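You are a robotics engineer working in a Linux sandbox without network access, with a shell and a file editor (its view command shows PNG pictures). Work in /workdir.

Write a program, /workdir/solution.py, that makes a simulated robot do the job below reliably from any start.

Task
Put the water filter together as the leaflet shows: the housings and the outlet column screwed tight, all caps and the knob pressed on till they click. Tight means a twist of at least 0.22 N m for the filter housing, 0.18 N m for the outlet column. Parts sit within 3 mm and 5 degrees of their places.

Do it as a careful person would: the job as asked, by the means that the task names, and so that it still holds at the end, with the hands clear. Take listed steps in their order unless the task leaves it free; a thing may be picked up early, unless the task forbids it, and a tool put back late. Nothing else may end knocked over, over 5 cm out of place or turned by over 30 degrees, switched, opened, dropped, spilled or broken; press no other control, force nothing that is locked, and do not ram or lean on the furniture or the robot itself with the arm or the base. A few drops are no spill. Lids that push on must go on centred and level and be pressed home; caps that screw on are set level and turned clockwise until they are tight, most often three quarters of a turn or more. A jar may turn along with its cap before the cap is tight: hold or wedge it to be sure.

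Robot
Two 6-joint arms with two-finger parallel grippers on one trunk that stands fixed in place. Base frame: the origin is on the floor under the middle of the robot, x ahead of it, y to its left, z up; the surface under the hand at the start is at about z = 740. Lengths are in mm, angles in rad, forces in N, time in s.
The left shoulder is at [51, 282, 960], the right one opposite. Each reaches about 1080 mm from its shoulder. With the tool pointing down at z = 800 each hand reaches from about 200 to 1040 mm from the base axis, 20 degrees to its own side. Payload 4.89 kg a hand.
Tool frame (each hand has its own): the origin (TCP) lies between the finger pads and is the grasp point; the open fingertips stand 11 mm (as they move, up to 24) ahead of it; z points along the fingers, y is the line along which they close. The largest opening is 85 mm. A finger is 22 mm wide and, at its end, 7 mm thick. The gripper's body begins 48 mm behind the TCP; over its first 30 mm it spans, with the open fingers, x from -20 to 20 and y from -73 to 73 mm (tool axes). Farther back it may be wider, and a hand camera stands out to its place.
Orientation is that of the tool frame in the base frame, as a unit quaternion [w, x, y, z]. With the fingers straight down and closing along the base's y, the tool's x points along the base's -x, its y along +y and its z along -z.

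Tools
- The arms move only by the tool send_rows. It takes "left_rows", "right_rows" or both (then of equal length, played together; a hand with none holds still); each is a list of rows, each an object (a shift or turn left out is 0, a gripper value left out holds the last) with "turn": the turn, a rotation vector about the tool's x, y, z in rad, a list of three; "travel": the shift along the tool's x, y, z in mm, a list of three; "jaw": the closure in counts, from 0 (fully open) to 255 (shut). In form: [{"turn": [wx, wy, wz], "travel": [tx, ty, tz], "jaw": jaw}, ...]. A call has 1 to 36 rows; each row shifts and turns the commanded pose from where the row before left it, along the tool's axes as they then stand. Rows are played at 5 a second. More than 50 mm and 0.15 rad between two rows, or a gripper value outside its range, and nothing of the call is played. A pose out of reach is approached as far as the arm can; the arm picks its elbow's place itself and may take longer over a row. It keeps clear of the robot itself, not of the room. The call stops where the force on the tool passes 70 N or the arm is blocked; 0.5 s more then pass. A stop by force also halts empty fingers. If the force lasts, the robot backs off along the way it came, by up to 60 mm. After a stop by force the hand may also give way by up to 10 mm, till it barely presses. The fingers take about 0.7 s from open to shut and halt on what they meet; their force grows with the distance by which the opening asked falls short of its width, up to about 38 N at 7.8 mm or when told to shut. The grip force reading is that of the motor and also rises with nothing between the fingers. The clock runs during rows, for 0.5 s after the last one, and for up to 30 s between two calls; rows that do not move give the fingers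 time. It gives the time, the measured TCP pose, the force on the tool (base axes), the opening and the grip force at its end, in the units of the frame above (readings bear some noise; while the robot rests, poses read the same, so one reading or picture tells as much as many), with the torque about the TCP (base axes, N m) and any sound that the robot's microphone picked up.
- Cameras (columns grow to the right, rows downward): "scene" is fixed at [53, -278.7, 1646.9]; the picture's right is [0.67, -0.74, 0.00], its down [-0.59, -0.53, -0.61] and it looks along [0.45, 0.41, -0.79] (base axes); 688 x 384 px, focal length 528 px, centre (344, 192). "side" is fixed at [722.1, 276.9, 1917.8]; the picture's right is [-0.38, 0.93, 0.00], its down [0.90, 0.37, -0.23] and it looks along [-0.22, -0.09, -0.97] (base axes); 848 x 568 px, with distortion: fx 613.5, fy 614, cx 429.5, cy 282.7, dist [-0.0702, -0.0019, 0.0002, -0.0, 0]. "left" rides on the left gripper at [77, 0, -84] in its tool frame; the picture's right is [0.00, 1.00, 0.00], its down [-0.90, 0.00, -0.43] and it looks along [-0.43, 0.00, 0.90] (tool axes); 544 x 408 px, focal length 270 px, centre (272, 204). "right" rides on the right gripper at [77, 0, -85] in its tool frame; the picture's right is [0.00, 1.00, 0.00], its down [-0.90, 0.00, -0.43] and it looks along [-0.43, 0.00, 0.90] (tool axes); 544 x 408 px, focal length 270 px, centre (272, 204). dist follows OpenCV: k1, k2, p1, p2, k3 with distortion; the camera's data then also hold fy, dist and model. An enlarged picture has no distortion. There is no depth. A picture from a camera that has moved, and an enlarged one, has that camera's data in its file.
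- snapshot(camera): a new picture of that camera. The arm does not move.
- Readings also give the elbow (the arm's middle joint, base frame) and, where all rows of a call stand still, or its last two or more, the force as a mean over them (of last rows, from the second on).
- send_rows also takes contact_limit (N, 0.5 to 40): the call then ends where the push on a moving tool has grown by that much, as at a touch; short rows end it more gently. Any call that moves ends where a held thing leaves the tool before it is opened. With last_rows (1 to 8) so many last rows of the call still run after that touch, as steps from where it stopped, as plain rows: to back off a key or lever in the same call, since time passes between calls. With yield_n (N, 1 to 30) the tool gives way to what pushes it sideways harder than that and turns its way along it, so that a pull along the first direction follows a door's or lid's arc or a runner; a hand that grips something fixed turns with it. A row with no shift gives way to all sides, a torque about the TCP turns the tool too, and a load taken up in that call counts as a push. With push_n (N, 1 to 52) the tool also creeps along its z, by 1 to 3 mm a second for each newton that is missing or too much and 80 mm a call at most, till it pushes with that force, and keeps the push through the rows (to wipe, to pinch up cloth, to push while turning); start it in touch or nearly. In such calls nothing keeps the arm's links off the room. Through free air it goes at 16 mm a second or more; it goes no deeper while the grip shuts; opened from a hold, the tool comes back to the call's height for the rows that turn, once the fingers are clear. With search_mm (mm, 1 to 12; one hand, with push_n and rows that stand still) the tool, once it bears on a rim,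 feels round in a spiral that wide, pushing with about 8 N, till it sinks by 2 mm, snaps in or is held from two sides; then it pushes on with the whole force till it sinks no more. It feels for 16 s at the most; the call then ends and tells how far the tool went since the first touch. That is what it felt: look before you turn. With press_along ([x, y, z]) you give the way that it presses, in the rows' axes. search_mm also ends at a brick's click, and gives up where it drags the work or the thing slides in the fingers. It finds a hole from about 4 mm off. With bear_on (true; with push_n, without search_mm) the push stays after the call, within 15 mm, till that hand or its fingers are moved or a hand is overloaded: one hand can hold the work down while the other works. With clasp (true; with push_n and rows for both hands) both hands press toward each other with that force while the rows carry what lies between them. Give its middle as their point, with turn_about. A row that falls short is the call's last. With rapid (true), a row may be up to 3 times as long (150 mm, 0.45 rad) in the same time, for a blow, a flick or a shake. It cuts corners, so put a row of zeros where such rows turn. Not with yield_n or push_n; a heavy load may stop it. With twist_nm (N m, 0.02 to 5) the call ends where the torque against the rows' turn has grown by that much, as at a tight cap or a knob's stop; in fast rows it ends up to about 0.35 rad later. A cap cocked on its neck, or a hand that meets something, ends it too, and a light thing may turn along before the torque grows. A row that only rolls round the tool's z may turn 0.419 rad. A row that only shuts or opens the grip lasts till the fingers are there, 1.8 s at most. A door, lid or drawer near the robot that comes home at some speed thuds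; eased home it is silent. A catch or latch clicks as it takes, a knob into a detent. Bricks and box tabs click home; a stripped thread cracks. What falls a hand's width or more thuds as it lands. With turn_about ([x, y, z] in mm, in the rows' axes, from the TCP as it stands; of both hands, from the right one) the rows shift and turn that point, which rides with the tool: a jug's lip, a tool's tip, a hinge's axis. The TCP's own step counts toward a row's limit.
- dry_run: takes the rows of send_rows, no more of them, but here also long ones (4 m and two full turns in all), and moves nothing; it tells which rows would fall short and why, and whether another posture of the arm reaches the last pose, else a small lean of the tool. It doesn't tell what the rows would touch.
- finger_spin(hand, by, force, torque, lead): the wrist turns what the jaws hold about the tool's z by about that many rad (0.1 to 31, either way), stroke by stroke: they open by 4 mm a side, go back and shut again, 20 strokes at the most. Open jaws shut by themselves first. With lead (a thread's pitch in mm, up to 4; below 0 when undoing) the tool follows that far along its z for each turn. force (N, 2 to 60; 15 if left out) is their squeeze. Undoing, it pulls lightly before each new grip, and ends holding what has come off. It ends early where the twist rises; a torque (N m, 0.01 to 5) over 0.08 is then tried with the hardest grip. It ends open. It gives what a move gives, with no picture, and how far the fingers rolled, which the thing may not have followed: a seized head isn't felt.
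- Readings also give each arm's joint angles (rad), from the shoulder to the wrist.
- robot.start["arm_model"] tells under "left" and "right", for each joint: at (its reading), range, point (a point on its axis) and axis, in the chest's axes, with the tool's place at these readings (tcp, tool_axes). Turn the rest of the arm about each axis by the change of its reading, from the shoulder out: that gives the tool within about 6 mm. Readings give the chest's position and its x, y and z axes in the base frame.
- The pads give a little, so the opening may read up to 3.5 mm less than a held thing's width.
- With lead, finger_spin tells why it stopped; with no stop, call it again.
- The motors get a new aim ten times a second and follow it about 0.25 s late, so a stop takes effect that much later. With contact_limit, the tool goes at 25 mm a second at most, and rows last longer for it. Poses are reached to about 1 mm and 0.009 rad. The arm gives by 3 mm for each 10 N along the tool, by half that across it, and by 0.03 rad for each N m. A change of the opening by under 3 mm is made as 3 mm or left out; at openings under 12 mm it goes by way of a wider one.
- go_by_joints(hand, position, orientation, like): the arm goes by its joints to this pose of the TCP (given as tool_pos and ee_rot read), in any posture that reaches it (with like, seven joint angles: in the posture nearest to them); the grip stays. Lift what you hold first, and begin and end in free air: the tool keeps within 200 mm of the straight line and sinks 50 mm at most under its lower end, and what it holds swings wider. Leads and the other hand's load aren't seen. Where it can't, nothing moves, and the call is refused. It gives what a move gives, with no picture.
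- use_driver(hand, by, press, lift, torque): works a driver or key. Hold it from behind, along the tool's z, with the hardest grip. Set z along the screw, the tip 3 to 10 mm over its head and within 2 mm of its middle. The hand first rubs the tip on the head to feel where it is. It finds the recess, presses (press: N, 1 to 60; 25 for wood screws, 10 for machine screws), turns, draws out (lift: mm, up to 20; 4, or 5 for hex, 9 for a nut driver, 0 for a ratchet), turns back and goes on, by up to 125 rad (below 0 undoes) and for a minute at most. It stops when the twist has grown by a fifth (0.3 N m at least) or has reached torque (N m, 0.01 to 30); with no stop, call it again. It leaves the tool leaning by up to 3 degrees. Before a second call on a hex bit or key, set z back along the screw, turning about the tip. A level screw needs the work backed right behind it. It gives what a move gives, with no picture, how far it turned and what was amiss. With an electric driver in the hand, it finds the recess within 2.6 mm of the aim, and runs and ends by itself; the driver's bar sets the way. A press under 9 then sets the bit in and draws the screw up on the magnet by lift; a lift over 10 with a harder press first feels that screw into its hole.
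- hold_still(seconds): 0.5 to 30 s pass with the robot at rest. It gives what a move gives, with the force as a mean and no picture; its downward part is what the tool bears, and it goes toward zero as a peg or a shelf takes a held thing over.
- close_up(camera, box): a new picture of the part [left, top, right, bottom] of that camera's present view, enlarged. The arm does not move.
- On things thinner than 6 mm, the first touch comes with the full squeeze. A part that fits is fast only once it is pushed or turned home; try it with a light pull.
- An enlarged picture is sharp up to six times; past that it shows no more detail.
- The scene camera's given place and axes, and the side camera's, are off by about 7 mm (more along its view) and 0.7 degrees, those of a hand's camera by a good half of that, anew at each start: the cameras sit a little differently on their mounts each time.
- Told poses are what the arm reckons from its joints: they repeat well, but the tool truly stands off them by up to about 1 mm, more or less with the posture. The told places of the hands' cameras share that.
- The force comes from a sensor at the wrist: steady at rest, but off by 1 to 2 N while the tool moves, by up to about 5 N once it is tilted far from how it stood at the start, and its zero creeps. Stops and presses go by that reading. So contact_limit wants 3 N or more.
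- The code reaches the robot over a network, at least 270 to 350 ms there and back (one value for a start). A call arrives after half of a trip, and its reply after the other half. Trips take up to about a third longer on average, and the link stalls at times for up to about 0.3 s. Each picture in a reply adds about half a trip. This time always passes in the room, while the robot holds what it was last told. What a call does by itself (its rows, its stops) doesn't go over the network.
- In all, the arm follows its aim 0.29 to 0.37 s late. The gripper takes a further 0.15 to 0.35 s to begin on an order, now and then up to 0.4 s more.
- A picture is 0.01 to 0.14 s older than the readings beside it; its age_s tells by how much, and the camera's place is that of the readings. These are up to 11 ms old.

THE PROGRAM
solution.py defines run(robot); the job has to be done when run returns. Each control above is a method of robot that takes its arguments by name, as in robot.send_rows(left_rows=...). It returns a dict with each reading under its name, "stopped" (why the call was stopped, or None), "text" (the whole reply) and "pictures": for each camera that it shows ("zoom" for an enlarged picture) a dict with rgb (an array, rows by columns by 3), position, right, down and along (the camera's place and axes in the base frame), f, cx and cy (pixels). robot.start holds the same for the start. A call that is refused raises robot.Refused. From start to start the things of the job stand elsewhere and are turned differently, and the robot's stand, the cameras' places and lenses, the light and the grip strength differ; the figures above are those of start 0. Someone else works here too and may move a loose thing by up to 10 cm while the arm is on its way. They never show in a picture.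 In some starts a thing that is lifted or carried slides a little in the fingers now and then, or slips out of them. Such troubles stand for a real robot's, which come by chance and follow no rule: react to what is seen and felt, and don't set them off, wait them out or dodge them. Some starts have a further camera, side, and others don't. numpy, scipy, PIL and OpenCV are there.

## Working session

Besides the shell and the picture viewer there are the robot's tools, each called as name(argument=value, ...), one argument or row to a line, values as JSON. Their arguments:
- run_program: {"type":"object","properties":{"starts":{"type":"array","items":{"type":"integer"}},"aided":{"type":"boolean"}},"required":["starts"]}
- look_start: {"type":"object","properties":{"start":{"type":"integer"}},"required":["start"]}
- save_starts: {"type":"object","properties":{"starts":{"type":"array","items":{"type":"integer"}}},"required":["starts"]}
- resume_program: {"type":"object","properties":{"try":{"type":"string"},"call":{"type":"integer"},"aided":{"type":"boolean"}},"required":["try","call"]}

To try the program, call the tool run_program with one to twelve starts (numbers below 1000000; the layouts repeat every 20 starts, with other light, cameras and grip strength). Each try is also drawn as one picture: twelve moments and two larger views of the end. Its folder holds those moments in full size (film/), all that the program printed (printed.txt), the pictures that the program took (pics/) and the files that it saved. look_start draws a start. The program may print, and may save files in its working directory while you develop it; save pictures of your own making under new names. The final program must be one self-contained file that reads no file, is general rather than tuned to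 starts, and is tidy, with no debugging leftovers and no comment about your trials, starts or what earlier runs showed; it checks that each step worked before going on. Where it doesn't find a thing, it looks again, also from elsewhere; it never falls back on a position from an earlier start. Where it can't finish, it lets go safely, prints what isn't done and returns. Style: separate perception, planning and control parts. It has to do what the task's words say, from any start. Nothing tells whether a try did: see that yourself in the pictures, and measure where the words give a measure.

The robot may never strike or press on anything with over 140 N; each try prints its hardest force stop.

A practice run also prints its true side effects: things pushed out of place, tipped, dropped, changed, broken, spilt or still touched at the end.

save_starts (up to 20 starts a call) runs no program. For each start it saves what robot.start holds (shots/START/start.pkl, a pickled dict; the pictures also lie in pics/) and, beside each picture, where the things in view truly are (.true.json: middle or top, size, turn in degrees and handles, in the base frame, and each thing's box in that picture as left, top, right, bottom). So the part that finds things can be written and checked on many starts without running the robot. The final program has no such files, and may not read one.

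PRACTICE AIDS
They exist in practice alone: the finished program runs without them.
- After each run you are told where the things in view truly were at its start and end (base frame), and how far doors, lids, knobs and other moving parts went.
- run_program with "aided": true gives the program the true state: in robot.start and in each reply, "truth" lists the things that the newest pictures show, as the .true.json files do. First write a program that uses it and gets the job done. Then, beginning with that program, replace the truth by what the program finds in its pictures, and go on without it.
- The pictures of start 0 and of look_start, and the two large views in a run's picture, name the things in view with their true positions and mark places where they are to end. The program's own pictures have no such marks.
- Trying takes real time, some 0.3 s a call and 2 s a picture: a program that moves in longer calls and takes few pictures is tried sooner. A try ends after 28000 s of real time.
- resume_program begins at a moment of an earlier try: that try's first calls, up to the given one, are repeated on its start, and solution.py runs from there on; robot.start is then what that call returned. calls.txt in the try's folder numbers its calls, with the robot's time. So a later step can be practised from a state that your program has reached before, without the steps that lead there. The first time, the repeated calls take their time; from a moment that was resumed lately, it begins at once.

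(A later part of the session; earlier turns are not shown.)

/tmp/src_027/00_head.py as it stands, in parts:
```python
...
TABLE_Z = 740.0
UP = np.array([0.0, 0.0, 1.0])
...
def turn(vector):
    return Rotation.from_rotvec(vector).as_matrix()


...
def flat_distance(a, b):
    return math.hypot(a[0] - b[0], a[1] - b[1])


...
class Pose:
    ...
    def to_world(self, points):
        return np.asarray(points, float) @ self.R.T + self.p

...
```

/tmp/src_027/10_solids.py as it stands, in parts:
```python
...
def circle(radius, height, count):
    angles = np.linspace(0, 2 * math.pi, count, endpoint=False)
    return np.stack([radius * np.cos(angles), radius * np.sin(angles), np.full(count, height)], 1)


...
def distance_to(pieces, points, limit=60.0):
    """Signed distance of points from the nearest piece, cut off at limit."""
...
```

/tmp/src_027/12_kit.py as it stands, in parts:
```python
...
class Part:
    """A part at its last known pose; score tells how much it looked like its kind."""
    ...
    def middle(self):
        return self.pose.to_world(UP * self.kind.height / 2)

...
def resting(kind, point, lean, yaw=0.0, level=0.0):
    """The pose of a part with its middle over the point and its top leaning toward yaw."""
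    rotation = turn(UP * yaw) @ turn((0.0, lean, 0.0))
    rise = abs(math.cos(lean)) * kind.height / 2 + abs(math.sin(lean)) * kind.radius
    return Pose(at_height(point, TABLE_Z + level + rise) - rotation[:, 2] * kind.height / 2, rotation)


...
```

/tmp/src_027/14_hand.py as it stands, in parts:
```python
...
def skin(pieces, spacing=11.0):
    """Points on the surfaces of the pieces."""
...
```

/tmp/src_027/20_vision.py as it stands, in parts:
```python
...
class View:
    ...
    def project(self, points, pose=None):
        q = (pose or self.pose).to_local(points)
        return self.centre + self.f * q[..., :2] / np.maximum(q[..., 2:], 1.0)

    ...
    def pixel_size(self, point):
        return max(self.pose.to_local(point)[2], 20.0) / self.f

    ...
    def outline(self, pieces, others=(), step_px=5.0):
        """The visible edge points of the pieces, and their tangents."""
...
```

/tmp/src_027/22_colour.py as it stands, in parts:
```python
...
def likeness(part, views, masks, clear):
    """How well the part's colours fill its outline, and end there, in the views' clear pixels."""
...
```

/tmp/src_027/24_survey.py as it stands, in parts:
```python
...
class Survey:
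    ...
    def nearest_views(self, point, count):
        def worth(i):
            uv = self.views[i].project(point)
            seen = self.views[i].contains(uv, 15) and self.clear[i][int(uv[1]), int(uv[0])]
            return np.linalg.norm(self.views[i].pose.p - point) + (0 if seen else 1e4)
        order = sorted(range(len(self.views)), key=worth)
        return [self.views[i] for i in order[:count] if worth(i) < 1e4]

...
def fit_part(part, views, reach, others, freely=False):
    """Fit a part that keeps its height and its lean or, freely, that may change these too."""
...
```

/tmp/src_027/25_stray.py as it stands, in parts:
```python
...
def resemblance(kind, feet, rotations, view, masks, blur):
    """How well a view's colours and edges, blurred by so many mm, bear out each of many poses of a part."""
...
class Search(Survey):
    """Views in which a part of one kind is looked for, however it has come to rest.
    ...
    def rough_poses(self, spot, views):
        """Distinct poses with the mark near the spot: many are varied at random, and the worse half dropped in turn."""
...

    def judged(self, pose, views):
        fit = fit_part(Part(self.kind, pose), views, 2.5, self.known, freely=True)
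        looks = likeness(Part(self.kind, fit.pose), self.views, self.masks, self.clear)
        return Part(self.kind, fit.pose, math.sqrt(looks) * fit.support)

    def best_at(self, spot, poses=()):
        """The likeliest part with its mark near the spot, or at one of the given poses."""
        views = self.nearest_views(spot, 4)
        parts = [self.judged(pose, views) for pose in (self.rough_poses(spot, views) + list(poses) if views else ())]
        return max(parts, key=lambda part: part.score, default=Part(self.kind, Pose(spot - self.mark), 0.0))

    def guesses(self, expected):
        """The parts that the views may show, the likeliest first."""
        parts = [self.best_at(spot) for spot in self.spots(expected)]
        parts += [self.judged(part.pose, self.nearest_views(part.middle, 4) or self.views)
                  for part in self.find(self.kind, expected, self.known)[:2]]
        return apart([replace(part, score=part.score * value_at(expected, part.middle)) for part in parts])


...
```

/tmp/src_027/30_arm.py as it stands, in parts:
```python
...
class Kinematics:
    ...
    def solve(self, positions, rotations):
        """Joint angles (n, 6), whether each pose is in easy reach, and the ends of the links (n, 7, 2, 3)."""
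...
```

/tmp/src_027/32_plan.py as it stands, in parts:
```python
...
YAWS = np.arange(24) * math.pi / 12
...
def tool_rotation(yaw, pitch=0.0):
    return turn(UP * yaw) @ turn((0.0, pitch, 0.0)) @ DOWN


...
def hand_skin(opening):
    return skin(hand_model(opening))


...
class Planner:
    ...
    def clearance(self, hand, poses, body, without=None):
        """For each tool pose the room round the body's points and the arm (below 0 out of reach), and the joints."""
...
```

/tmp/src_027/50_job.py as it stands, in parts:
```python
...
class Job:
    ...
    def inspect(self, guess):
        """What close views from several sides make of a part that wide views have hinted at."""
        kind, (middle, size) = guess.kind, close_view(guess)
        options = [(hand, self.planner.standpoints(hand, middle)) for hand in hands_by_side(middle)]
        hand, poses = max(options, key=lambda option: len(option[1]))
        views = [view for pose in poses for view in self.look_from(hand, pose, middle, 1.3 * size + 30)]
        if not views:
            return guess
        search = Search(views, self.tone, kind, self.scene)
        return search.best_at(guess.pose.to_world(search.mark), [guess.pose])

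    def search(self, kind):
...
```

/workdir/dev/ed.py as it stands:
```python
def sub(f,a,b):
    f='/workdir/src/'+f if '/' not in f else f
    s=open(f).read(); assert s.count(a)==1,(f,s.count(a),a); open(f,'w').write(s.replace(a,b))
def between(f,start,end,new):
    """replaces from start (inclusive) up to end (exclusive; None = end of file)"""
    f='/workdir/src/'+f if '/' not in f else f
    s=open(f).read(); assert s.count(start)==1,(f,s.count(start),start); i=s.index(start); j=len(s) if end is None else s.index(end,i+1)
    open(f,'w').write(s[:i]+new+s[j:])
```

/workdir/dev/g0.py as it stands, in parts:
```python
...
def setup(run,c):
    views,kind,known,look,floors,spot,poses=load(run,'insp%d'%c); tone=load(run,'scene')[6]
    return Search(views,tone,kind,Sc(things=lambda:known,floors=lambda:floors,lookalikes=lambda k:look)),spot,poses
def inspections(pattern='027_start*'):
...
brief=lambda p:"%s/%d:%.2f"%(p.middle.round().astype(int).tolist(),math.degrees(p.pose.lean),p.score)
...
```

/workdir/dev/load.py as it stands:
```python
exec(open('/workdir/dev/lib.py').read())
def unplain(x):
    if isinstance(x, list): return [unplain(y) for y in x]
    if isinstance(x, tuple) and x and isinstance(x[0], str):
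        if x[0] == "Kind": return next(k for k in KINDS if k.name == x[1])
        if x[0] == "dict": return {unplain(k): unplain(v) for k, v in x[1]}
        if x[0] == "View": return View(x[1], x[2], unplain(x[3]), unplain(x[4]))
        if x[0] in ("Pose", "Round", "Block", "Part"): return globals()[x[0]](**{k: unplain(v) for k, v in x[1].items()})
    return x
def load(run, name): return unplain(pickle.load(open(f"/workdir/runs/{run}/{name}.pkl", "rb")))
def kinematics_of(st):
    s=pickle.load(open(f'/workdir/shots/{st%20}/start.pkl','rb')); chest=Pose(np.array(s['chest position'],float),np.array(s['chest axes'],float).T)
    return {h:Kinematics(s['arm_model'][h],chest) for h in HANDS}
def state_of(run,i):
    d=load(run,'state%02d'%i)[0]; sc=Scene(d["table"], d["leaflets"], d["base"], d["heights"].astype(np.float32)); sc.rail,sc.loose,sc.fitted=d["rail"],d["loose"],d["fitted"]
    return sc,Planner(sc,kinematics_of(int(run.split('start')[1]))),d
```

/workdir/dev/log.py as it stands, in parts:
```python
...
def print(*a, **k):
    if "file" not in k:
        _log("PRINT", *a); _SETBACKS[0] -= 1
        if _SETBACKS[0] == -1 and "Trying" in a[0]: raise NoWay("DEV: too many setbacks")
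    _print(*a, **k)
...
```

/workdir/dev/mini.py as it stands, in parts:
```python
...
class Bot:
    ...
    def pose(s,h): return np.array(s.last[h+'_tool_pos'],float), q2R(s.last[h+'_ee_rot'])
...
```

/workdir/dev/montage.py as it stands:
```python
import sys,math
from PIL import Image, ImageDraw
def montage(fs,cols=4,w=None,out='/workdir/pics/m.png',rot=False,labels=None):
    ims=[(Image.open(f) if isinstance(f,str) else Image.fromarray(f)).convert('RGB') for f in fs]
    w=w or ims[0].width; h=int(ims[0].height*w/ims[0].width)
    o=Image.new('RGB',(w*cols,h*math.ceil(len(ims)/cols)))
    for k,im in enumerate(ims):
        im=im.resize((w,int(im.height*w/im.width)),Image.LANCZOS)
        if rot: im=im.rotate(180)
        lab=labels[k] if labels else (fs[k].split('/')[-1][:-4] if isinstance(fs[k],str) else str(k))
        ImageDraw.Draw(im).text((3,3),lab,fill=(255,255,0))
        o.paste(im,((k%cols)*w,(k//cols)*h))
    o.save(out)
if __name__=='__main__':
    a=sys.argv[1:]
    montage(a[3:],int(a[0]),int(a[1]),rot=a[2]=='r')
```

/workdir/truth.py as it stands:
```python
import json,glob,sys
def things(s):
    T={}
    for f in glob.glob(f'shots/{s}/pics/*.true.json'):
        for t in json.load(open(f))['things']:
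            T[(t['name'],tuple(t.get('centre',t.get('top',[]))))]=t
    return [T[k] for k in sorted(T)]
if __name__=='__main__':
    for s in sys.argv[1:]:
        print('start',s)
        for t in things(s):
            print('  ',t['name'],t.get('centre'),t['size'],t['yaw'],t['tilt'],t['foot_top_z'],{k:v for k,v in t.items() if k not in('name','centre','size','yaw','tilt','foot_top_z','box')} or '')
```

```bash
cd /workdir && cat > dev/g1.py <<'EOF'
exec(open('/workdir/dev/g0.py').read())
for run,c in (('027_start8',109),('027_start8',995),('027_start4',387),('027_start1',115),('027_start8',926)):
    s,spot,poses=setup(run,c); kind=s.kind; views=s.nearest_views(spot,4); print(run,c,spot,len(views),[round(v.pixel_size(spot),2) for v in views])
    t0=time.time(); rough=s.rough_poses(spot,views); print(' rough',[brief(Part(kind,p)) for p in rough],'%.1fs'%(time.time()-t0))
    print(' judged',[brief(s.judged(p,views)) for p in rough],'%.1fs'%(time.time()-t0))
    rest=[resting(kind,spot,math.pi/2,y) for y in np.arange(12)*math.pi/6]
    J=[s.judged(p,views) for p in rest]; print(' lying',[round(p.score,2) for p in J],brief(max(J,key=lambda p:p.score)),'%.1fs'%(time.time()-t0))
    best=max(J,key=lambda p:p.score); masks=[{patch.colour: np.float32(s.masks[i][patch.colour] * s.clear[i]) for patch in kind.patches} for i in map(s.views.index, views)]
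    P=[best.pose]+rough
    for blur in (4,2,1): print('   res',blur,sum(resemblance(kind,np.array([p.p for p in P]),np.array([p.R for p in P]),*seen,blur) for seen in zip(views,masks)).round(2))
EOF
python3 dev/g1.py x
```

```text
027_start8 109 [412.16 -27.53 749.75] 3 [np.float64(0.26), np.float64(0.26), np.float64(0.26)]
 rough ['[412, -28, 749]/15:1.00', '[412, -28, 749]/0:1.00'] 0.7s
 judged ['[413, -28, 749]/16:0.37', '[414, -28, 749]/0:0.25'] 0.9s
 lying [0.32, 0.22, 0.16, 0.83, 0.29, 0.17, 0.2, 0.18, 0.17, 0.55, 0.21, 0.16] [412, -27, 750]/90:0.83 2.2s
   res 4 [1.57 1.97 1.89]
   res 2 [2.12 2.4  2.14]
   res 1 [2.14 2.28 1.81]
027_start8 995 [ 553.53 -230.15  749.34] 3 [np.float64(0.3), np.float64(0.3), np.float64(0.3)]
 rough ['[552, -230, 754]/154:1.00', '[552, -228, 753]/150:1.00', '[552, -230, 754]/0:1.00'] 0.7s
 judged ['[553, -231, 755]/152:0.17', '[553, -229, 753]/149:0.16', '[552, -229, 754]/3:0.18'] 1.1s
 lying [0.13, 0.14, 0.14, 0.08, 0.59, 0.16, 0.12, 0.16, 0.16, 0.09, 0.23, 0.17] [551, -228, 755]/90:0.59 2.5s
   res 4 [1.04 1.22 1.17 1.19]
   res 2 [1.18 1.33 1.31 1.26]
   res 1 [1.06 1.24 1.22 1.  ]
027_start4 387 [566.54  -8.16 753.36] 3 [np.float64(0.29), np.float64(0.29), np.float64(0.29)]
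 rough ['[566, -8, 755]/25:1.00', '[567, -9, 752]/15:1.00', '[566, -8, 755]/0:1.00'] 0.6s
 judged ['[568, -8, 754]/23:0.20', '[566, -8, 753]/18:0.25', '[567, -9, 754]/3:0.18'] 1.1s
 lying [0.15, 0.15, 0.13, 0.11, 0.24, 0.32, 0.12, 0.11, 0.13, 0.13, 0.3, 0.33] [566, -9, 754]/90:0.33 2.5s
   res 4 [1.16 1.3  1.28 1.14]
   res 2 [1.56 1.72 1.64 1.32]
   res 1 [1.59 1.77 1.73 1.3 ]
027_start1 115 [650.99  50.94 758.85] 3 [np.float64(0.26), np.float64(0.26), np.float64(0.26)]
 rough ['[654, 50, 749]/158:1.00', '[654, 50, 749]/0:1.00'] 0.7s
 judged ['[653, 49, 750]/164:0.35', '[652, 49, 750]/4:0.22'] 0.9s
 lying [0.46, 0.15, 0.12, 0.12, 0.12, 0.1, 0.41, 0.13, 0.11, 0.11, 0.1, 0.13] [652, 49, 750]/89:0.46 2.2s
   res 4 [0.71 1.12 0.95]
   res 2 [1.01 1.66 1.26]
   res 1 [1.1  1.71 1.18]
027_start8 926 [ 552.28 -226.76  746.57] 3 [np.float64(0.3), np.float64(0.3), np.float64(0.3)]
 rough ['[553, -228, 754]/25:1.00', '[552, -228, 755]/92:1.00', '[552, -226, 752]/155:1.00', '[553, -228, 754]/0:1.00'] 0.7s
 judged ['[552, -228, 754]/24:0.18', '[553, -229, 755]/94:0.39', '[552, -226, 752]/150:0.22', '[552, -227, 755]/2:0.20'] 1.2s
 lying [0.13, 0.14, 0.15, 0.11, 0.6, 0.16, 0.1, 0.11, 0.17, 0.1, 0.21, 0.16] [552, -227, 755]/89:0.60 2.6s
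   res 4 [1.06 1.24 1.08 1.15 1.2 ]
   res 2 [1.19 1.36 1.26 1.29 1.26]
   res 1 [1.12 1.24 1.22 1.22 1.02]
```

```bash
cd /workdir && cat > /tmp/e.py <<'EOF'
exec(open('/workdir/dev/ed.py').read())
sub('src/25_stray.py','''    def guesses(self, expected):''','''    def made_out(self, guess):
        """The part that close views show near a guess. A cap looks much alike from all sides, so each is tried."""
        best = self.best_at(guess.pose.to_world(self.mark), [guess.pose])
        lying = [turn(UP * yaw) @ turn((0.0, math.pi / 2, 0.0)) for yaw in YAWS if self.kind.socket]
        parts = [self.judged(Pose(best.middle - rotation @ self.mark, rotation), self.views) for rotation in lying]
        best = max(parts + [best], key=lambda part: part.score)
        return max(best, self.judged(best.pose, self.views), key=lambda part: part.score)

    def guesses(self, expected):''')
sub('src/50_job.py','''        if not views:
            return guess
        search = Search(views, self.tone, kind, self.scene)
        return search.best_at(guess.pose.to_world(search.mark), [guess.pose])
''','''        return Search(views, self.tone, kind, self.scene).made_out(guess) if views else guess
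''')
EOF
python3 /tmp/e.py; cat dev/ed.py | head -8; cat > dev/g1.py <<'EOF'
exec(open('/workdir/dev/g0.py').read())
n=0
for r in inspections():
    if r[2] in ('inlet cap','knob','retainer cap') and r[6]>0.12:
        s,spot,poses=setup(r[0],r[1]); p=s.made_out(Part(s.kind,poses[0])); print(r[0][4:],r[1],r[2][:8],r[5],r[6],'->',brief(p),flush=True)
        if 0.2<p.score<0.5:
            for v in s.views:
                im=v.rgb.copy()
                for u in v.project(v.outline(p.pieces,s.known,8)[0]): cv2.circle(im,tuple(np.round(u).astype(int).tolist()),1,(255,0,255),-1)
                n+=1; cv2.imwrite('/tmp/g%02d_%s_%d.jpg'%(n,r[0][9:],r[1]),im[...,::-1])
EOF
rm -f /tmp/g??_*.jpg; python3 dev/g1.py x; python3 dev/montage.py 6 270 n /tmp/g??_*.jpg
```

```text
def sub(f,a,b):
    f='/workdir/src/'+f if '/' not in f else f
    s=open(f).read(); assert s.count(a)==1,(f,s.count(a),a); open(f,'w').write(s.replace(a,b))
def between(f,start,end,new):
    """replaces from start (inclusive) up to end (exclusive; None = end of file)"""
    f='/workdir/src/'+f if '/' not in f else f
    s=open(f).read(); assert s.count(start)==1,(f,s.count(start),start); i=s.index(start); j=len(s) if end is None else s.index(end,i+1)
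    open(f,'w').write(s[:i]+new+s[j:])
start0 369 retainer 179 0.93 -> [428, -6, 746]/179:0.93
start0 735 knob 0 0.62 -> [406, -98, 749]/0:0.62
start1 67 inlet ca 159 0.24 -> [652, 49, 750]/89:0.56
start1 115 inlet ca 164 0.35 -> [652, 49, 750]/89:0.49
start1 129 inlet ca 155 0.19 -> [653, 48, 756]/93:0.23
start1 135 inlet ca 159 0.14 -> [664, 81, 829]/159:0.14
start1 170 inlet ca 118 0.14 -> [488, -330, 743]/128:0.15
start1 177 inlet ca 12 0.24 -> [652, 49, 750]/89:0.51
start1 500 retainer 93 0.53 -> [301, -106, 754]/89:0.58
start10 68 inlet ca 179 0.86 -> [260, -101, 747]/179:0.86
start10 401 retainer 0 0.76 -> [431, 108, 749]/0:0.76
start10 444 retainer 179 0.91 -> [725, -113, 747]/179:0.92
start10 798 knob 0 0.62 -> [333, -183, 751]/0:0.62
start2 70 inlet ca 0 0.92 -> [786, -85, 748]/0:0.92
start3 67 inlet ca 0 0.78 -> [594, 6, 781]/0:0.78
start3 522 retainer 0 0.73 -> [508, 16, 748]/0:0.73
start3 830 knob 0 0.59 -> [415, -52, 750]/0:0.59
start4 66 inlet ca 0 0.64 -> [355, 166, 751]/0:0.64
start4 387 retainer 27 0.28 -> [565, -7, 754]/87:0.75
start4 425 retainer 150 0.28 -> [565, -7, 754]/87:0.75
start4 438 retainer 146 0.41 -> [468, -260, 824]/146:0.41
start4 482 retainer 0 0.79 -> [460, -173, 749]/0:0.79
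start4 755 knob 179 0.7 -> [262, -182, 748]/179:0.70
start5 67 inlet ca 179 0.89 -> [562, 159, 779]/179:0.90
start5 475 knob 0 0.51 -> [784, -310, 750]/0:0.51
start6 679 knob 0 0.53 -> [384, -5, 750]/0:0.53
start8 67 inlet ca 14 0.36 -> [412, -27, 749]/90:0.87
start8 102 inlet ca 142 0.15 -> [416, -396, 902]/97:0.15
start8 109 inlet ca 16 0.37 -> [412, -27, 750]/90:0.85
start8 131 inlet ca 167 0.46 -> [412, -27, 749]/90:0.80
start8 182 inlet ca 146 0.16 -> [416, -397, 902]/144:0.16
start8 491 retainer 179 0.88 -> [464, -57, 748]/179:0.88
start8 926 knob 94 0.39 -> [552, -227, 755]/89:0.60
start8 962 knob 23 0.21 -> [552, -227, 755]/89:0.61
start8 995 knob 157 0.21 -> [553, -228, 751]/90:0.27
start8 1031 knob 150 0.22 -> [551, -228, 756]/89:0.60
start9 66 inlet ca 179 0.95 -> [711, 189, 747]/179:0.95
start9 496 retainer 179 0.86 -> [427, 193, 747]/179:0.86
start9 537 retainer 0 0.75 -> [427, 193, 748]/0:0.75
start9 579 retainer 179 0.93 -> [497, -156, 747]/179:0.93
```

View /workdir/pics/m.png

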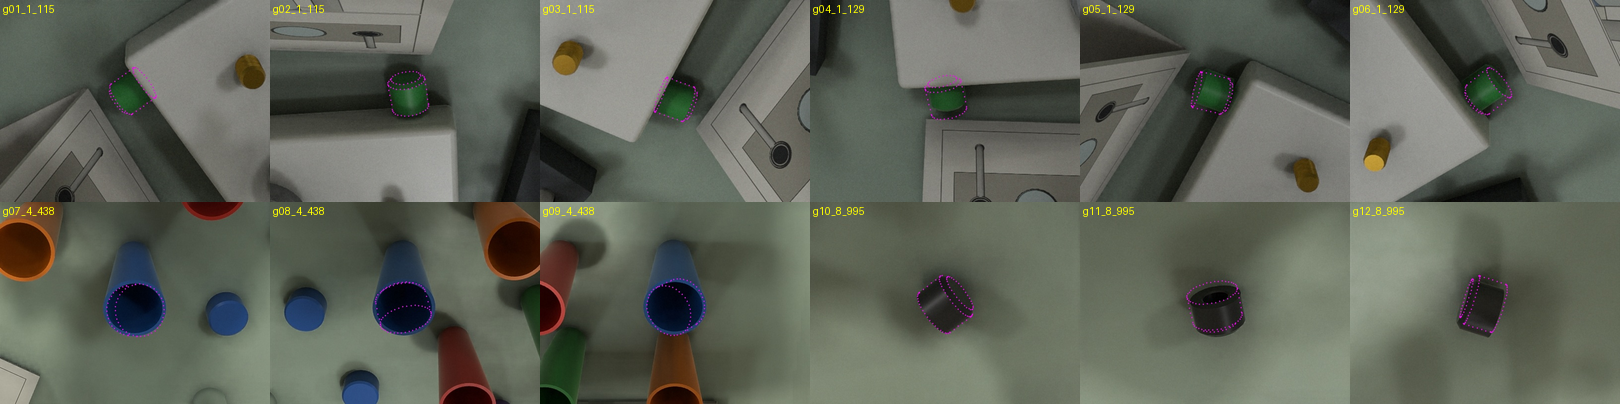

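```bash
cd /workdir && cat > /tmp/e.py <<'EOF'
exec(open('/workdir/dev/ed.py').read())
between('25_stray.py','    def judged(self','    def best_at(','''    def judged(self, pose, views):
        """The part that the views show near a pose; one that nothing known bears counts for less."""
        fit = fit_part(Part(self.kind, pose), views, 2.5, self.known, freely=True)
        part = Part(self.kind, fit.pose)
        borne = distance_to(self.floors + self.known, skin(part.pieces), 20.0).min() < 12
        looks = likeness(part, self.views, self.masks, self.clear)
        return replace(part, score=math.sqrt(looks) * fit.support * (1.0 if borne else 0.5))

''')
between('25_stray.py','    def made_out(self','    def guesses(','''    def made_out(self, guess):
        """The part that close views show near a guess. A cap looks much alike from all sides, so each is tried."""
        best = self.best_at(guess.pose.to_world(self.mark), [guess.pose])
        if self.kind.socket:
            levels = (0.0, best.middle[2] - TABLE_Z - self.kind.radius)
            poses = [resting(self.kind, best.middle, math.pi / 2, yaw, level) for yaw in YAWS for level in levels]
            best = max([self.judged(pose, self.views) for pose in poses] + [best], key=lambda part: part.score)
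        return max(best, self.judged(best.pose, self.views), key=lambda part: part.score)

''')
EOF
python3 /tmp/e.py; cat > dev/g1.py <<'EOF'
exec(open('/workdir/dev/g0.py').read())
for r in inspections():
    if (r[0][9:],r[1]) in (('1',129),('8',995),('4',438),('5',67),('3',67),('8',364),('6',265),('1',325),('1',712)):
        s,spot,poses=setup(r[0],r[1]); t0=time.time(); p=s.made_out(Part(s.kind,poses[0])); print(r[0][4:],r[1],r[2][:8],r[5],r[6],'->',brief(p),'%.0fs'%(time.time()-t0),flush=True)
EOF
python3 dev/g1.py x; f(){ sed -n "/==== STEP $2 /,/==== STEP $3 /p" runs/027_start$1/log.txt | grep -v "{'hardest press[^}]*75 N'} \[" | grep -v "TRUE\|send_rows {'contact" | cut -c1-190; }; f 4 10 11 | head -40; grep -E "^c(7[4-9]|8[0-1]) " runs/027_start4/all.txt | cut -c1-420
```

```text
start1 129 inlet ca 155 0.19 -> [652, 49, 750]/88:0.54 6s
start1 325 riser pi 0 0.48 -> [525, -21, 798]/0:0.49 1s
start1 712 outlet c 82 0.73 -> [557, -3, 783]/82:0.74 2s
start3 67 inlet ca 0 0.78 -> [594, 6, 781]/0:0.78 5s
start4 438 retainer 146 0.41 -> [468, -260, 824]/146:0.21 6s
start5 67 inlet ca 179 0.89 -> [562, 159, 779]/179:0.90 5s
start6 265 carbon c 90 0.56 -> [471, 335, 792]/90:0.56 2s
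start8 364 riser pi 104 0.54 -> [573, 99, 790]/104:0.54 1s
start8 995 knob 157 0.21 -> [551, -228, 755]/90:0.59 6s
c366 t755 ==== STEP 10 retainer cap real 1103 cpu 124 rss 427
c366 t755 retainer cap -100.0 right  [673. -90. 767.] 15/-0 49.0 -> [491. 296. 889.] 45/-0 cost 1.3 real 1106
c369 t768    sight v063 [672.66 -89.33 740.05] d [-0.11  0.69  0.13] dyaw -0.0 sup 0.83 scale 1.006
c373 t776    take True 28.4 32.6
c374 t778    DROPPED retainer cap at [501.1  20.1 852.5] row 5
c374 t778 PRINT Trying again: the retainer cap was dropped on purpose.
c381 t790    guesses retainer cap [567, -8, 753]/26:0.59 [436, -190, 892]/13:0.41 [477, -222, 876]/13:0.24 [467, -262, 818]/148:0.20
c387 t810    inspect v064 3 [566, -8, 754]/27:0.28 rest [566, -8, 754]/27:0.28
c394 t830    inspect v067 3 [435, -189, 892]/26:0.00 rest [435, -189, 892]/26:0.00
c400 t849    inspect v070 3 [467, -254, 840]/79:0.10 rest [467, -254, 840]/79:0.10
c418 t879    guesses retainer cap [567, -9, 752]/20:0.59 [431, -256, 869]/7:0.36 [468, -260, 818]/2:0.33 [556, 65, 843]/37:0.18
c425 t907    inspect v073 3 [567, -8, 755]/150:0.28 rest [567, -8, 755]/29:0.28
c432 t927    inspect v076 3 [454, -266, 847]/87:0.12 rest [454, -266, 847]/89:0.12
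c438 t945    inspect v079 3 [468, -260, 824]/146:0.41 rest [468, -260, 824]/33:0.41
c438 t945 retainer cap -100.0 right  [ 387. -176.  768.] -90/-0 49.0 -> [491. 296. 889.] 45/-0 cost 1.8 real 1356
c440 t953    sight v082 [ 387.27 -175.67  740.33] d [-0.08  0.56  0.12] dyaw 0.0 sup 0.80 scale 1.005
c444 t960    take True 28.8 33.2
c446 t967    held  v083 d [ 0.35  0.5  -0.31] turn [-0.08 -0.24 -0.  ] sup 0.86 scale 1.008
c447 t967    guide v084 d [-0.8  -0.28  0.16] alone [0.67 0.37 0.09] sup 0.48 scale 1.005
c455 t980    insert True foot 122.9 rest 126.0
c456 t984       send_rows {'push_n': 36.0} {'heard': 'snap', 'hardest press of base, trunk or arm so far': '75 N'} [492.0, 296.4, 884.5] F [-2.9, -5.2, 35.5] open 28.8
c461 t994    press -0.4 0.0 snap
c461 t994 ==== STEP 11 retainer cap real 1431 cpu 158 rss 427
c74 t144.5 real 213 send_rows left 3 {} aim [369.45 161.48 814.05] at [369.9, 160.9, 813.3] F [0.1, -1.0, -1.6] T [0.17, 0.16, -0.07] open 19.6 33.0 {}
c75 t148.3 real 220 send_rows left 14 {} aim [383.27 185.   812.1 ] at [383.9, 184.6, 812.5] F [1.1, 0.9, 1.5] T [-0.12, 0.27, -0.13] open 19.6 32.7 {}
c77 t150.3 real 225 send_rows left 1 {} aim [383.68 184.74 812.94] at [383.1, 184.5, 812.9] F [1.4, 0.9, 1.0] T [-0.13, 0.25, -0.12] open 19.6 33.2 {}
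c78 t152.8 real 230 send_rows left 8 {'contact_limit': 8.0} aim [383.68 184.74 774.94] at [384.0, 184.7, 775.2] F [1.1, 1.7, 1.7] T [-0.2, 0.32, -0.2] open 19.6 32.6 {}
c79 t155.1 real 233 send_rows left 6 {'contact_limit': 5.0} aim [383.68 184.74 759.94] at [382.9, 184.0, 785.2] F [1.3, 1.1, 1.0] T [-0.15, 0.25, -0.16] open 19.6 33.2 {'stopped': 'stopped in row 4 (left hand): the arm was blocked (forearm on something outside); the commanded pose is now the measured one', 'the left forearm leant on something, up to 75 N': '', 'hardest press of base, trunk or arm so far': '75 N'}
c80 t156.6 real 237 send_rows left 3 {} aim [382.9 184.  833.2] at [383.2, 184.3, 833.1] F [0.7, 1.3, 0.9] T [-0.16, 0.18, -0.18] open 19.6 33.4 {'hardest press of base, trunk or arm so far': '75 N'}
```

```bash
cd /workdir && cat src/30_arm.py src/14_hand.py; cat > /tmp/t.py <<'EOF'
exec(open('/workdir/dev/load.py').read())
sc,pl,d=state_of('027_start4',0)
K=pl.kinematics['left']
for z in (775,765):
    pose=Pose(np.array([383.7,184.7,z]),tool_rotation(0,-0.785))
    j,easy,links=K.solve(pose.p[None],pose.R[None]); print(j.round(2),easy); print(links[0].reshape(-1,6).round()); print(pl.clearance('left',[pose],hand_skin(20))[0])
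print(sc.table.at.p,sc.table.half,[(p.kind.name,p.middle.round()) for p in sc.loose if flat_distance(p.middle,(300,250))<220])
EOF
python3 /tmp/t.py; grep -n "^79\b\|^ *79 " runs/027_start4/calls.txt | cut -c1-300
```

```text
# ======================================================================================
# Planning: the arm's postures, grasps and paths
# ======================================================================================

LINK_RADII = np.array([42.0, 42.0, 44.0, 44.0, 62.0, 64.0, 60.0])


def distance_to_line(points, start, end):
    along = end - start
    share = np.clip(dot(points - start, along) / dot(along, along), 0, 1)
    return np.linalg.norm(points - start - share[..., None] * along, axis=-1)


def angle_about(a, b, axis):
    return np.arctan2(dot(np.cross(a, b), axis), dot(a, b) - dot(a, axis) * dot(b, axis))


class Kinematics:
    """Closed-form joint angles and link places of one arm, in the posture that it starts in."""

    def __init__(self, model, chest):
        used = [i for i, (low, high) in enumerate(model["range"]) if high > low]
        self.at = np.array(model["at"])[used]
        self.range = np.array(model["range"])[used]
        self.points = chest.to_world(np.array(model["point"])[used])
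        self.axes = unit(np.array(model["axis"])[used] @ chest.R.T)
        self.tool = Pose(chest.to_world(model["tcp"]), chest.R @ np.array(model["tool_axes"]).T)
        root, shoulder, elbow, wrist, second, last = self.points
        normal = self.axes[1]
        centre = last + self.axes[5] * ((second - last) @ self.axes[5])
        self.setback = (self.tool.p - centre) @ self.tool.axis
        self.sideways = [(p - root) @ normal for p in (shoulder, elbow, wrist, centre)]
        self.wrist_length = (wrist - centre) @ self.axes[4]
        self.limbs = [v - normal * (v @ normal) for v in (elbow - shoulder, wrist - elbow)]
        self.flip = np.sign(np.cross(normal, self.axes[5]) @ self.axes[4])
        self.spin_sign = np.sign(self.axes[5] @ self.tool.axis)

    def solve(self, positions, rotations):
        """Joint angles (n, 6), whether each pose is in easy reach, and the ends of the links (n, 7, 2, 3)."""
        root, normal0 = self.points[0], self.axes[1]
        tool_x, tool_z = rotations[:, :, 0], rotations[:, :, 2]
        centre = positions - self.setback * tool_z
        offset = centre - root
        away = np.hypot(offset[:, 0], offset[:, 1])
        bearing = np.arctan2(offset[:, 1], offset[:, 0]) - np.arcsin(np.clip(self.sideways[3] / away, -1, 1))
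        ahead = np.stack([np.cos(bearing), np.sin(bearing), 0 * bearing], 1)
        normal = np.cross(UP, ahead)
        last_axis = self.spin_sign * tool_z
        crossed = np.cross(normal, last_axis)
        wrist_axis = self.flip * unit(crossed + 1e-9)
        wrist = centre + self.wrist_length * wrist_axis + (self.sideways[2] - self.sideways[3]) * normal
        upper, fore = (np.linalg.norm(limb) for limb in self.limbs)
        out, rise = dot(wrist - root, ahead), (wrist - root)[:, 2]
        span = np.hypot(out, rise)
        slope = np.arctan2(rise, out) + np.arccos(np.clip((upper**2 + span**2 - fore**2) / (2 * upper * span), -1, 1))
        upper_limb = upper * (np.cos(slope)[:, None] * ahead + np.sin(slope)[:, None] * UP)
        fore_limb = out[:, None] * ahead + rise[:, None] * UP - upper_limb
        pitches = [angle_about(UP, new, normal) - angle_about(UP, old, normal0) for new, old in
                   ((upper_limb, self.limbs[0]), (fore_limb, self.limbs[1]), (wrist_axis, self.axes[4]))]
        changes = np.stack([
            angle_about(normal0, normal, self.axes[0]), pitches[0], pitches[1] - pitches[0],
            (pitches[2] - pitches[1]) * np.sign(self.axes[3] @ normal0),
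            angle_about(normal, last_axis, wrist_axis) - angle_about(normal0, self.axes[5], self.axes[4]),
            angle_about(wrist_axis, tool_x, last_axis) - angle_about(self.axes[4], self.tool.R[:, 0], self.axes[5])], 1)
        middle = self.range.mean(1)
        joints = middle + wrap(self.at + changes - middle)
        easy = ((joints > self.range[:, 0] + 0.08) & (joints < self.range[:, 1] - 0.08)).all(1)
        easy &= (span < 0.985 * (upper + fore)) & (away > 190) & (np.linalg.norm(crossed, axis=1) > 0.4)
        elbow = root + upper_limb + self.sideways[1] * normal
        inward = np.sign(self.sideways[3]) * normal
        shoulder = root + self.sideways[0] * normal
        links = ((positions - 150 * tool_z, centre - 25 * tool_z),
                 (centre, centre + 1.25 * self.wrist_length * wrist_axis),
                 (centre + self.wrist_length * wrist_axis, wrist - 32 * inward),
                 (wrist, elbow),
                 (elbow - 30 * inward, elbow + 160 * inward),
                 (shoulder - 140 * inward, shoulder + 20 * inward),
                 (shoulder, shoulder + upper_limb))
        return joints, easy, np.moveaxis(np.array(links), 2, 0)

    def solids(self, pose, margin):
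        """The arm and its hand at a tool pose, thickened by the margin."""
        links = self.solve(pose.p[None], pose.R[None])[2][0]
        rods = [rod(a - radius * unit(b - a), b + radius * unit(b - a), radius + margin)
                for (a, b), radius in zip(links, LINK_RADII)]
        return rods + [rod(pose.to_world(UP * 25), pose.to_world(-UP * 150), 95 + margin)]


FULL_OPENING, FINGER_WIDTH = 85.0, 22.0
LENS_F, PICTURE_SIZE = 270.5, np.array([544.0, 408.0])
CAMERA = Pose(np.array([77.0, 0.0, -84.5]), np.array([[0.0, -0.902, -0.432], [1.0, 0.0, 0.0], [0.0, -0.432, 0.902]]))


def tip_reach(opening):
    """How far the fingertips stand ahead of the TCP."""
    return float(np.interp(opening, (0, 15, 32, 45, 58, 72, 85), (24.1, 24.3, 23.2, 21.7, 19.5, 15.8, 11.0)))


def hand_model(opening):
    """The gripper in its tool frame: four blocks for the fingers, then links, body and camera."""
    half, tip = opening / 2, tip_reach(opening)
    pieces = [block((-11, 11), (side * half, side * (half + thick)), (tip - back, tip - front))
              for side in (-1, 1) for thick, back, front in ((7.5, 8, 0), (13, 38, 6))]
    pieces += [block((-14, 14), (side * half, side * (half + 34)), (tip - 58, tip - 36)) for side in (-1, 1)]
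    knuckles = 64 + 0.13 * opening
    pieces += [block((-20, 20), (-knuckles, knuckles), (-90, min(tip - 58, -44))),
               block((-54, 38), (-38, 38), (-150, -85)),
               block((38, 98), (-18, 18), (-125, -80))]
    return pieces


def skin(pieces, spacing=11.0):
    """Points on the surfaces of the pieces."""
    points = []
    for piece in pieces:
        if isinstance(piece, Block):
            axes = [np.linspace(-h, h, max(2, math.ceil(2 * h / spacing) + 1)) for h in piece.half]
            grid = np.stack(np.meshgrid(*axes), -1).reshape(-1, 3)
            local = grid[(np.abs(grid) >= piece.half - 1e-6).any(1)]
        else:
            low, high = piece.span
            heights = np.linspace(low, high, max(2, math.ceil((high - low) / spacing) + 1))
            local = np.concatenate([circle(piece.radius, h, max(8, int(7 * piece.radius / spacing))) for h in heights])
        points.append(piece.at.to_world(local))
    return np.concatenate(points)
[[0.5  0.84 2.68 4.24 1.91 0.37]] [ True]
[[ 278.  185.  881.  195.  185.  964.]
 [ 213.  185.  946.  130.  229.  864.]
 [ 147.  221.  880.  222.  360.  880.]
 [ 207.  332.  880.  333.  264. 1245.]
 [ 348.  290. 1245.  257.  123. 1245.]
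 [  61.  422.  960.  -16.  281.  960.]
 [  -6.  299.  960.  271.  148. 1245.]]
[4.97]
[[0.5  0.88 2.67 4.27 1.91 0.37]] [ True]
[[ 278.  185.  871.  195.  185.  954.]
 [ 213.  185.  936.  130.  229.  854.]
 [ 147.  221.  870.  222.  360.  870.]
 [ 207.  332.  870.  345.  257. 1229.]
 [ 360.  284. 1229.  269.  117. 1229.]
 [  61.  422.  960.  -16.  281.  960.]
 [  -6.  299.  960.  283.  142. 1229.]]
[0.93]
[492.92  63.74 710.  ] [304.64 683.8   30.  ] [('sediment cartridge', array([218., 354., 776.])), ('resin cartridge', array([209., 280., 776.])), ('seal', array([299., 339., 758.])), ('seal', array([304., 163., 758.])), ('seal', array([302., 251., 758.])), ('outlet washer', array([305.,  95., 758.])), ('inlet cap', array([373., 154., 749.]))]
79:79 155.1 s send_rows
```

```bash
cd /workdir && f(){ sed -n "/==== STEP $2 /,/==== STEP $3 /p" runs/027_start$1/log.txt | grep -v "TRUE \(housing seal\|riser\|retainer\|outlet\)\|send_rows {'contact" | cut -c1-200; }; f 10 14 16 | head -42; echo; f 9 13 14 | head -30
```

```text
c504 t1116 ==== STEP 14 housing real 1653 cpu 123 rss 429
c504 t1116 housing -14.0 left STAGE [455. 549. 773.] 52/-44 77.0 -> [438. 502. 836.] 30/45 cost 1.0 real 1655
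c506 t1123    TRUE sediment cartridge (540.0, 348.0, 825.0) 0 yaw 148.0
c506 t1123    TRUE carbon cartridge (528.0, 263.0, 825.0) 0 yaw 171.0
c506 t1123    TRUE filter housing (540.0, 348.0, 834.0) 0 yaw -141.0
c506 t1123    sight v078 [514.54 622.89 768.62] d [-0.51 -1.51 -0.15] dyaw 0.3 sup 0.56 scale 0.998
c511 t1133 PRINT Trying again: the fingers missed the housing.
c511 t1133 housing -14.0 left STAGE [455. 547. 773.] 52/-44 77.0 -> [438. 502. 836.] 30/45 cost 1.0 real 1675
c513 t1138    sight v079 [514.7  623.62 768.63] d [0.16 0.73 0.  ] dyaw 0.1 sup 0.59 scale 1.000
c519 t1150 PRINT Trying again: the fingers missed the housing.
c519 t1150 housing -14.0 left STAGE [455. 548. 773.] 52/-44 77.0 -> [438. 502. 836.] 30/45 cost 1.1 real 1695
c521 t1155    sight v080 [514.52 623.58 768.7 ] d [-0.18 -0.04  0.07] dyaw 0.5 sup 0.57 scale 1.001
c527 t1166 PRINT Trying again: the fingers missed the housing.
c527 t1166 housing -14.0 left STAGE [456. 547. 773.] 53/-44 77.0 -> [438. 502. 836.] 30/45 cost 1.3 real 1715
c529 t1172    sight v081 [514.41 623.05 768.56] d [-0.11 -0.52 -0.14] dyaw -0.4 sup 0.57 scale 0.998
c535 t1183 PRINT Trying again: the fingers missed the housing.
c535 t1183 housing -14.0 left STAGE [455. 547. 773.] 52/-44 77.0 -> [438. 502. 836.] 30/45 cost 1.1 real 1735
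c537 t1188    sight v082 [514.73 623.55 768.65] d [0.32 0.5  0.09] dyaw 0.1 sup 0.56 scale 1.001
c543 t1199 PRINT Trying again: the fingers missed the housing.
c543 t1199 housing -14.0 left STAGE [456. 548. 773.] 52/-44 77.0 -> [438. 502. 836.] 30/45 cost 1.2 real 1756
c545 t1204    sight v083 [514.56 623.05 768.52] d [-0.18 -0.5  -0.13] dyaw -0.1 sup 0.57 scale 0.998
c550 t1215 PRINT Trying again: the fingers missed the housing.
c550 t1215 housing -14.0 left STAGE [455. 547. 772.] 52/-44 77.0 -> [438. 502. 836.] 30/45 cost 1.1 real 1777
c552 t1219    sight v084 [514.97 623.73 768.61] d [0.42 0.67 0.09] dyaw -0.1 sup 0.58 scale 1.001
c557 t1229 PRINT Trying again: the fingers missed the housing.
c557 t1229 housing -14.0 left STAGE [455. 548. 773.] 52/-44 77.0 -> [438. 502. 836.] 30/45 cost 1.0 real 1795
c559 t1234    sight v085 [514.75 623.34 768.66] d [-0.22 -0.38  0.05] dyaw -0.1 sup 0.58 scale 1.001
c564 t1244 PRINT Trying again: the fingers missed the housing.
c564 t1244 housing -14.0 left STAGE [455. 548. 773.] 52/-44 77.0 -> [438. 502. 836.] 30/45 cost 1.0 real 1814
c566 t1249    sight v086 [514.63 623.23 768.6 ] d [-0.13 -0.11 -0.06] dyaw 0.2 sup 0.57 scale 0.999
c571 t1259 PRINT Trying again: the fingers missed the housing.
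c571 t1259 housing -14.0 left STAGE [455. 548. 773.] 52/-44 77.0 -> [438. 502. 836.] 30/45 cost 1.1 real 1833
c573 t1263    sight v087 [514.82 623.5  768.61] d [0.19 0.28 0.01] dyaw -0.1 sup 0.59 scale 1.000
c579 t1275 PRINT Trying again: the fingers missed the housing.
c579 t1275 housing -14.0 left STAGE [455. 548. 773.] 52/-44 77.0 -> [438. 502. 836.] 30/45 cost 1.0 real 1853
c581 t1280    sight v088 [514.65 623.46 768.6 ] d [-0.17 -0.05 -0.01] dyaw 0.5 sup 0.58 scale 1.000
c587 t1291 PRINT Trying again: the fingers missed the housing.
c587 t1291 housing -14.0 left STAGE [456. 547. 773.] 53/-44 77.0 -> [438. 502. 836.] 30/45 cost 1.3 real 1874
c589 t1296    sight v089 [514.72 623.26 768.57] d [ 0.07 -0.2  -0.03] dyaw -0.5 sup 0.58 scale 0.999
c595 t1307 PRINT Trying again: the fingers missed the housing.
c595 t1307 ==== FAILED the housing could not be fitted
c595 t1307 ==== STEP 16 outlet washer real 1893 cpu 153 rss 429

c600 t1262 ==== STEP 13 housing real 1855 cpu 149 rss 444
c603 t1268    TRUE resin cartridge (600.0, 194.0, 825.0) 0 yaw 90.0
c607 t1274    guesses housing
c628 t1315    guesses housing [820, -619, 849]/70:0.11 [578, -241, 764]/92:0.09 [639, -243, 752]/79:0.04 [594, -500, 808]/34:0.04
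c634 t1351    inspect v104 3 [811, -642, 807]/102:0.08 rest [811, -642, 807]/102:0.08
c634 t1351 housing -100.0 left STAGE [616. 649. 773.] -38/45 77.0 -> [607. 533. 836.] 30/-45 cost 0.7 real 1982
c637 t1361    sight v107 [540.01 706.77 768.78] d [ 0.34 -1.56  0.09] dyaw 0.1 sup 0.63 scale 1.004
c641 t1370    take True 56.8 26.0
c643 t1375    held  v108 d [ 1.44 -0.31 -0.25] turn [0.15 0.42 0.  ] sup 0.74 scale 1.001
c654 t1395    guesses housing
c675 t1432    guesses housing [577, -240, 766]/92:0.09 [604, -477, 797]/46:0.03 [621, -205, 731]/161:0.03 [680, -169, 781]/32:0.01
c675 t1432 housing -100.0 left  [611. 535. 847.] 30/-0 77.0 -> [595. 365. 885.] 15/0 cost 0.4 real 2115
c678 t1465    sight v109 [609.8  534.77 739.54] d [-1.11 -0.09  0.08] dyaw 0.0 sup 0.62 scale 1.005
c682 t1475    take True 56.8 24.9
c684 t1481    held  v110 d [-0.68 -0.17  0.07] turn [-0.08 -0.32 -0.  ] sup 0.65 scale 0.998
c685 t1481    guide v111 d [-0.06  1.35 -0.05] alone [0. 0. 0.] sup 0.71 scale 0.997
c693 t1497    insert True foot 43.7 rest 43.4
c694 t1564       finger_spin {'hand': 'left', 'by': 20.215465770925622, 'force': 25, 'torque': 0.36, 'lead': 2.3} {'fingers rolled': '18.5', 'strokes': '7'} [595.9, 366.4, 886.8] F [0.2, 0.3, -0.2] op
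c695 t1588       finger_spin {'hand': 'left', 'by': 5.0, 'force': 25, 'torque': 0.36, 'lead': 2.3} {'stopped': 'the twist at the wrist rose to the torque asked for', 'fingers rolled': '0.314', 'stroke
c699 t1596    press 0.3 0.0 
c699 t1596 ==== STEP 14 housing real 2441 cpu 206 rss 444
```

```bash
cd /workdir && grep -E "^c(50[5-9]|51[0-9]) " runs/027_start10/all.txt | sed -e 's/real [0-9]* send_rows//' | cut -c1-190; grep "TRUE filter housing" runs/027_start10/log.txt | tail -4;  grep -n "find housing\|TRUE filter housing" runs/027_start9/log.txt | head; grep "find housing" runs/027_start10/log.txt; python3 truth.py 9 | grep -i housing; python3 dev/montage.py 3 540 n runs/027_start10/v078*.jpg runs/027_start10/v079*.jpg runs/027_start9/film.png
```

```text
c505 t1122.7  left 17 {} aim [455.1  549.27 820.73] at [455.8, 549.9, 821.2] F [-0.1, -1.1, 1.4] T [-0.06, 0.1, 0.08] open 77.7 0.1 {}
c507 t1124.5  left 1 {} aim [455.04 547.41 820.59] at [455.4, 547.9, 821.1] F [-0.3, -1.0, 1.2] T [-0.04, 0.07, 0.1] open 77.7 0.2 {}
c508 t1127.5  left 10 {'contact_limit': 10.0} aim [455.04 547.41 772.59] at [455.7, 548.0, 771.8] F [-0.5, -1.2, 1.3] T [-0.01, 0.04, 0.1] open 77.7 0.0 {}
c509 t1129.6  left 1 {} aim [455.04 547.41 772.59] at [455.7, 548.0, 772.0] F [-0.5, -1.4, 1.0] T [0.01, 0.03, 0.1] open 0.0 27.1 {}
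c510 t1131.7  left 1 {} aim [455.04 547.41 772.59] at [455.7, 548.0, 772.0] F [-0.5, -1.3, 1.3] T [-0.02, 0.04, 0.08] open 77.7 0.0 {}
c511 t1133.2  left 3 {} aim [455.04 547.41 820.59] at [455.7, 548.1, 819.9] F [-0.6, -0.9, 0.7] T [-0.03, -0.02, 0.04] open 77.7 0.2 {}
c512 t1138.2  left 8 {} aim [455.04 547.41 820.59] at [456.0, 547.9, 820.9] F [-0.5, -1.4, 1.1] T [0.0, 0.04, 0.09] open 77.7 0.0 {}
c514 t1140.0  left 1 {} aim [455.38 548.   820.59] at [456.5, 548.9, 820.7] F [-0.1, -0.9, 1.1] T [-0.06, 0.08, 0.09] open 77.7 0.0 {}
c515 t1142.9  left 10 {'contact_limit': 10.0} aim [455.38 548.   772.59] at [457.0, 548.4, 771.9] F [-0.6, -1.0, 0.6] T [0.01, -0.01, 0.08] open 77.7 0.1 {}
c516 t1144.0  left 1 {} aim [453.75 547.6  773.28] at [455.3, 547.7, 772.2] F [-0.1, -1.1, 0.5] T [0.02, 0.04, 0.11] open 77.7 0.1 {}
c517 t1145.9  left 1 {} aim [453.75 547.6  773.28] at [455.3, 547.7, 772.2] F [0.0, -1.1, 0.6] T [0.01, 0.06, 0.11] open 0.0 29.0 {}
c518 t1148.0  left 1 {} aim [453.75 547.6  773.28] at [455.3, 547.7, 772.2] F [-0.4, -0.6, 0.5] T [-0.02, 0.0, 0.05] open 77.0 0.1 {}
c519 t1149.5  left 3 {} aim [453.75 547.6  821.28] at [454.6, 548.0, 820.3] F [-1.0, -1.4, 0.2] T [0.07, -0.06, 0.04] open 77.0 0.0 {}
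c483 t986    TRUE filter housing (401.0, 465.0, 797.0) 0 yaw -104.0
c506 t1123    TRUE filter housing (540.0, 348.0, 834.0) 0 yaw -141.0
3:c48 t78    find housing [381, 716, 768]/90:0.68 [379, 471, 769]/89:0.63 [585, 673, 769]/90:0.59 [584, -252, 768]/89:0.06
168:c384 t756    TRUE filter housing (-120.0, 387.0, 29.0) 90 yaw 98.0
307:c748 t1730    TRUE filter housing (435.0, 570.0, 797.0) 0 yaw -115.0
312:c782 t1827    TRUE filter housing (468.0, 623.0, 797.0) 0 yaw -114.0
330:c837 t2065    TRUE filter housing (598.0, 280.0, 834.0) 0 yaw -174.0
c48 t76    find housing [538, 655, 769]/89:0.54 [469, 533, 769]/90:0.42 [480, 580, 769]/90:0.28 [292, 565, 768]/90:0.24
   filter housing [380.0, 470.0, 769.0] [58.0, 58.0, 114.0] 120.0 90 [739.0, 798.0] 
   filter housing [383.0, 712.0, 769.0] [58.0, 58.0, 114.0] -3.0 90 [739.0, 798.0] 
   housing seal [487.0, 256.0, 758.0] [57.0, 57.0, 5.0] -91.0 0 [756.0, 761.0] 
   housing seal [488.0, 344.0, 758.0] [57.0, 57.0, 5.0] -91.0 0 [756.0, 761.0] 
   housing seal [489.0, 432.0, 758.0] [57.0, 57.0, 5.0] -91.0 0 [756.0, 761.0] 
```

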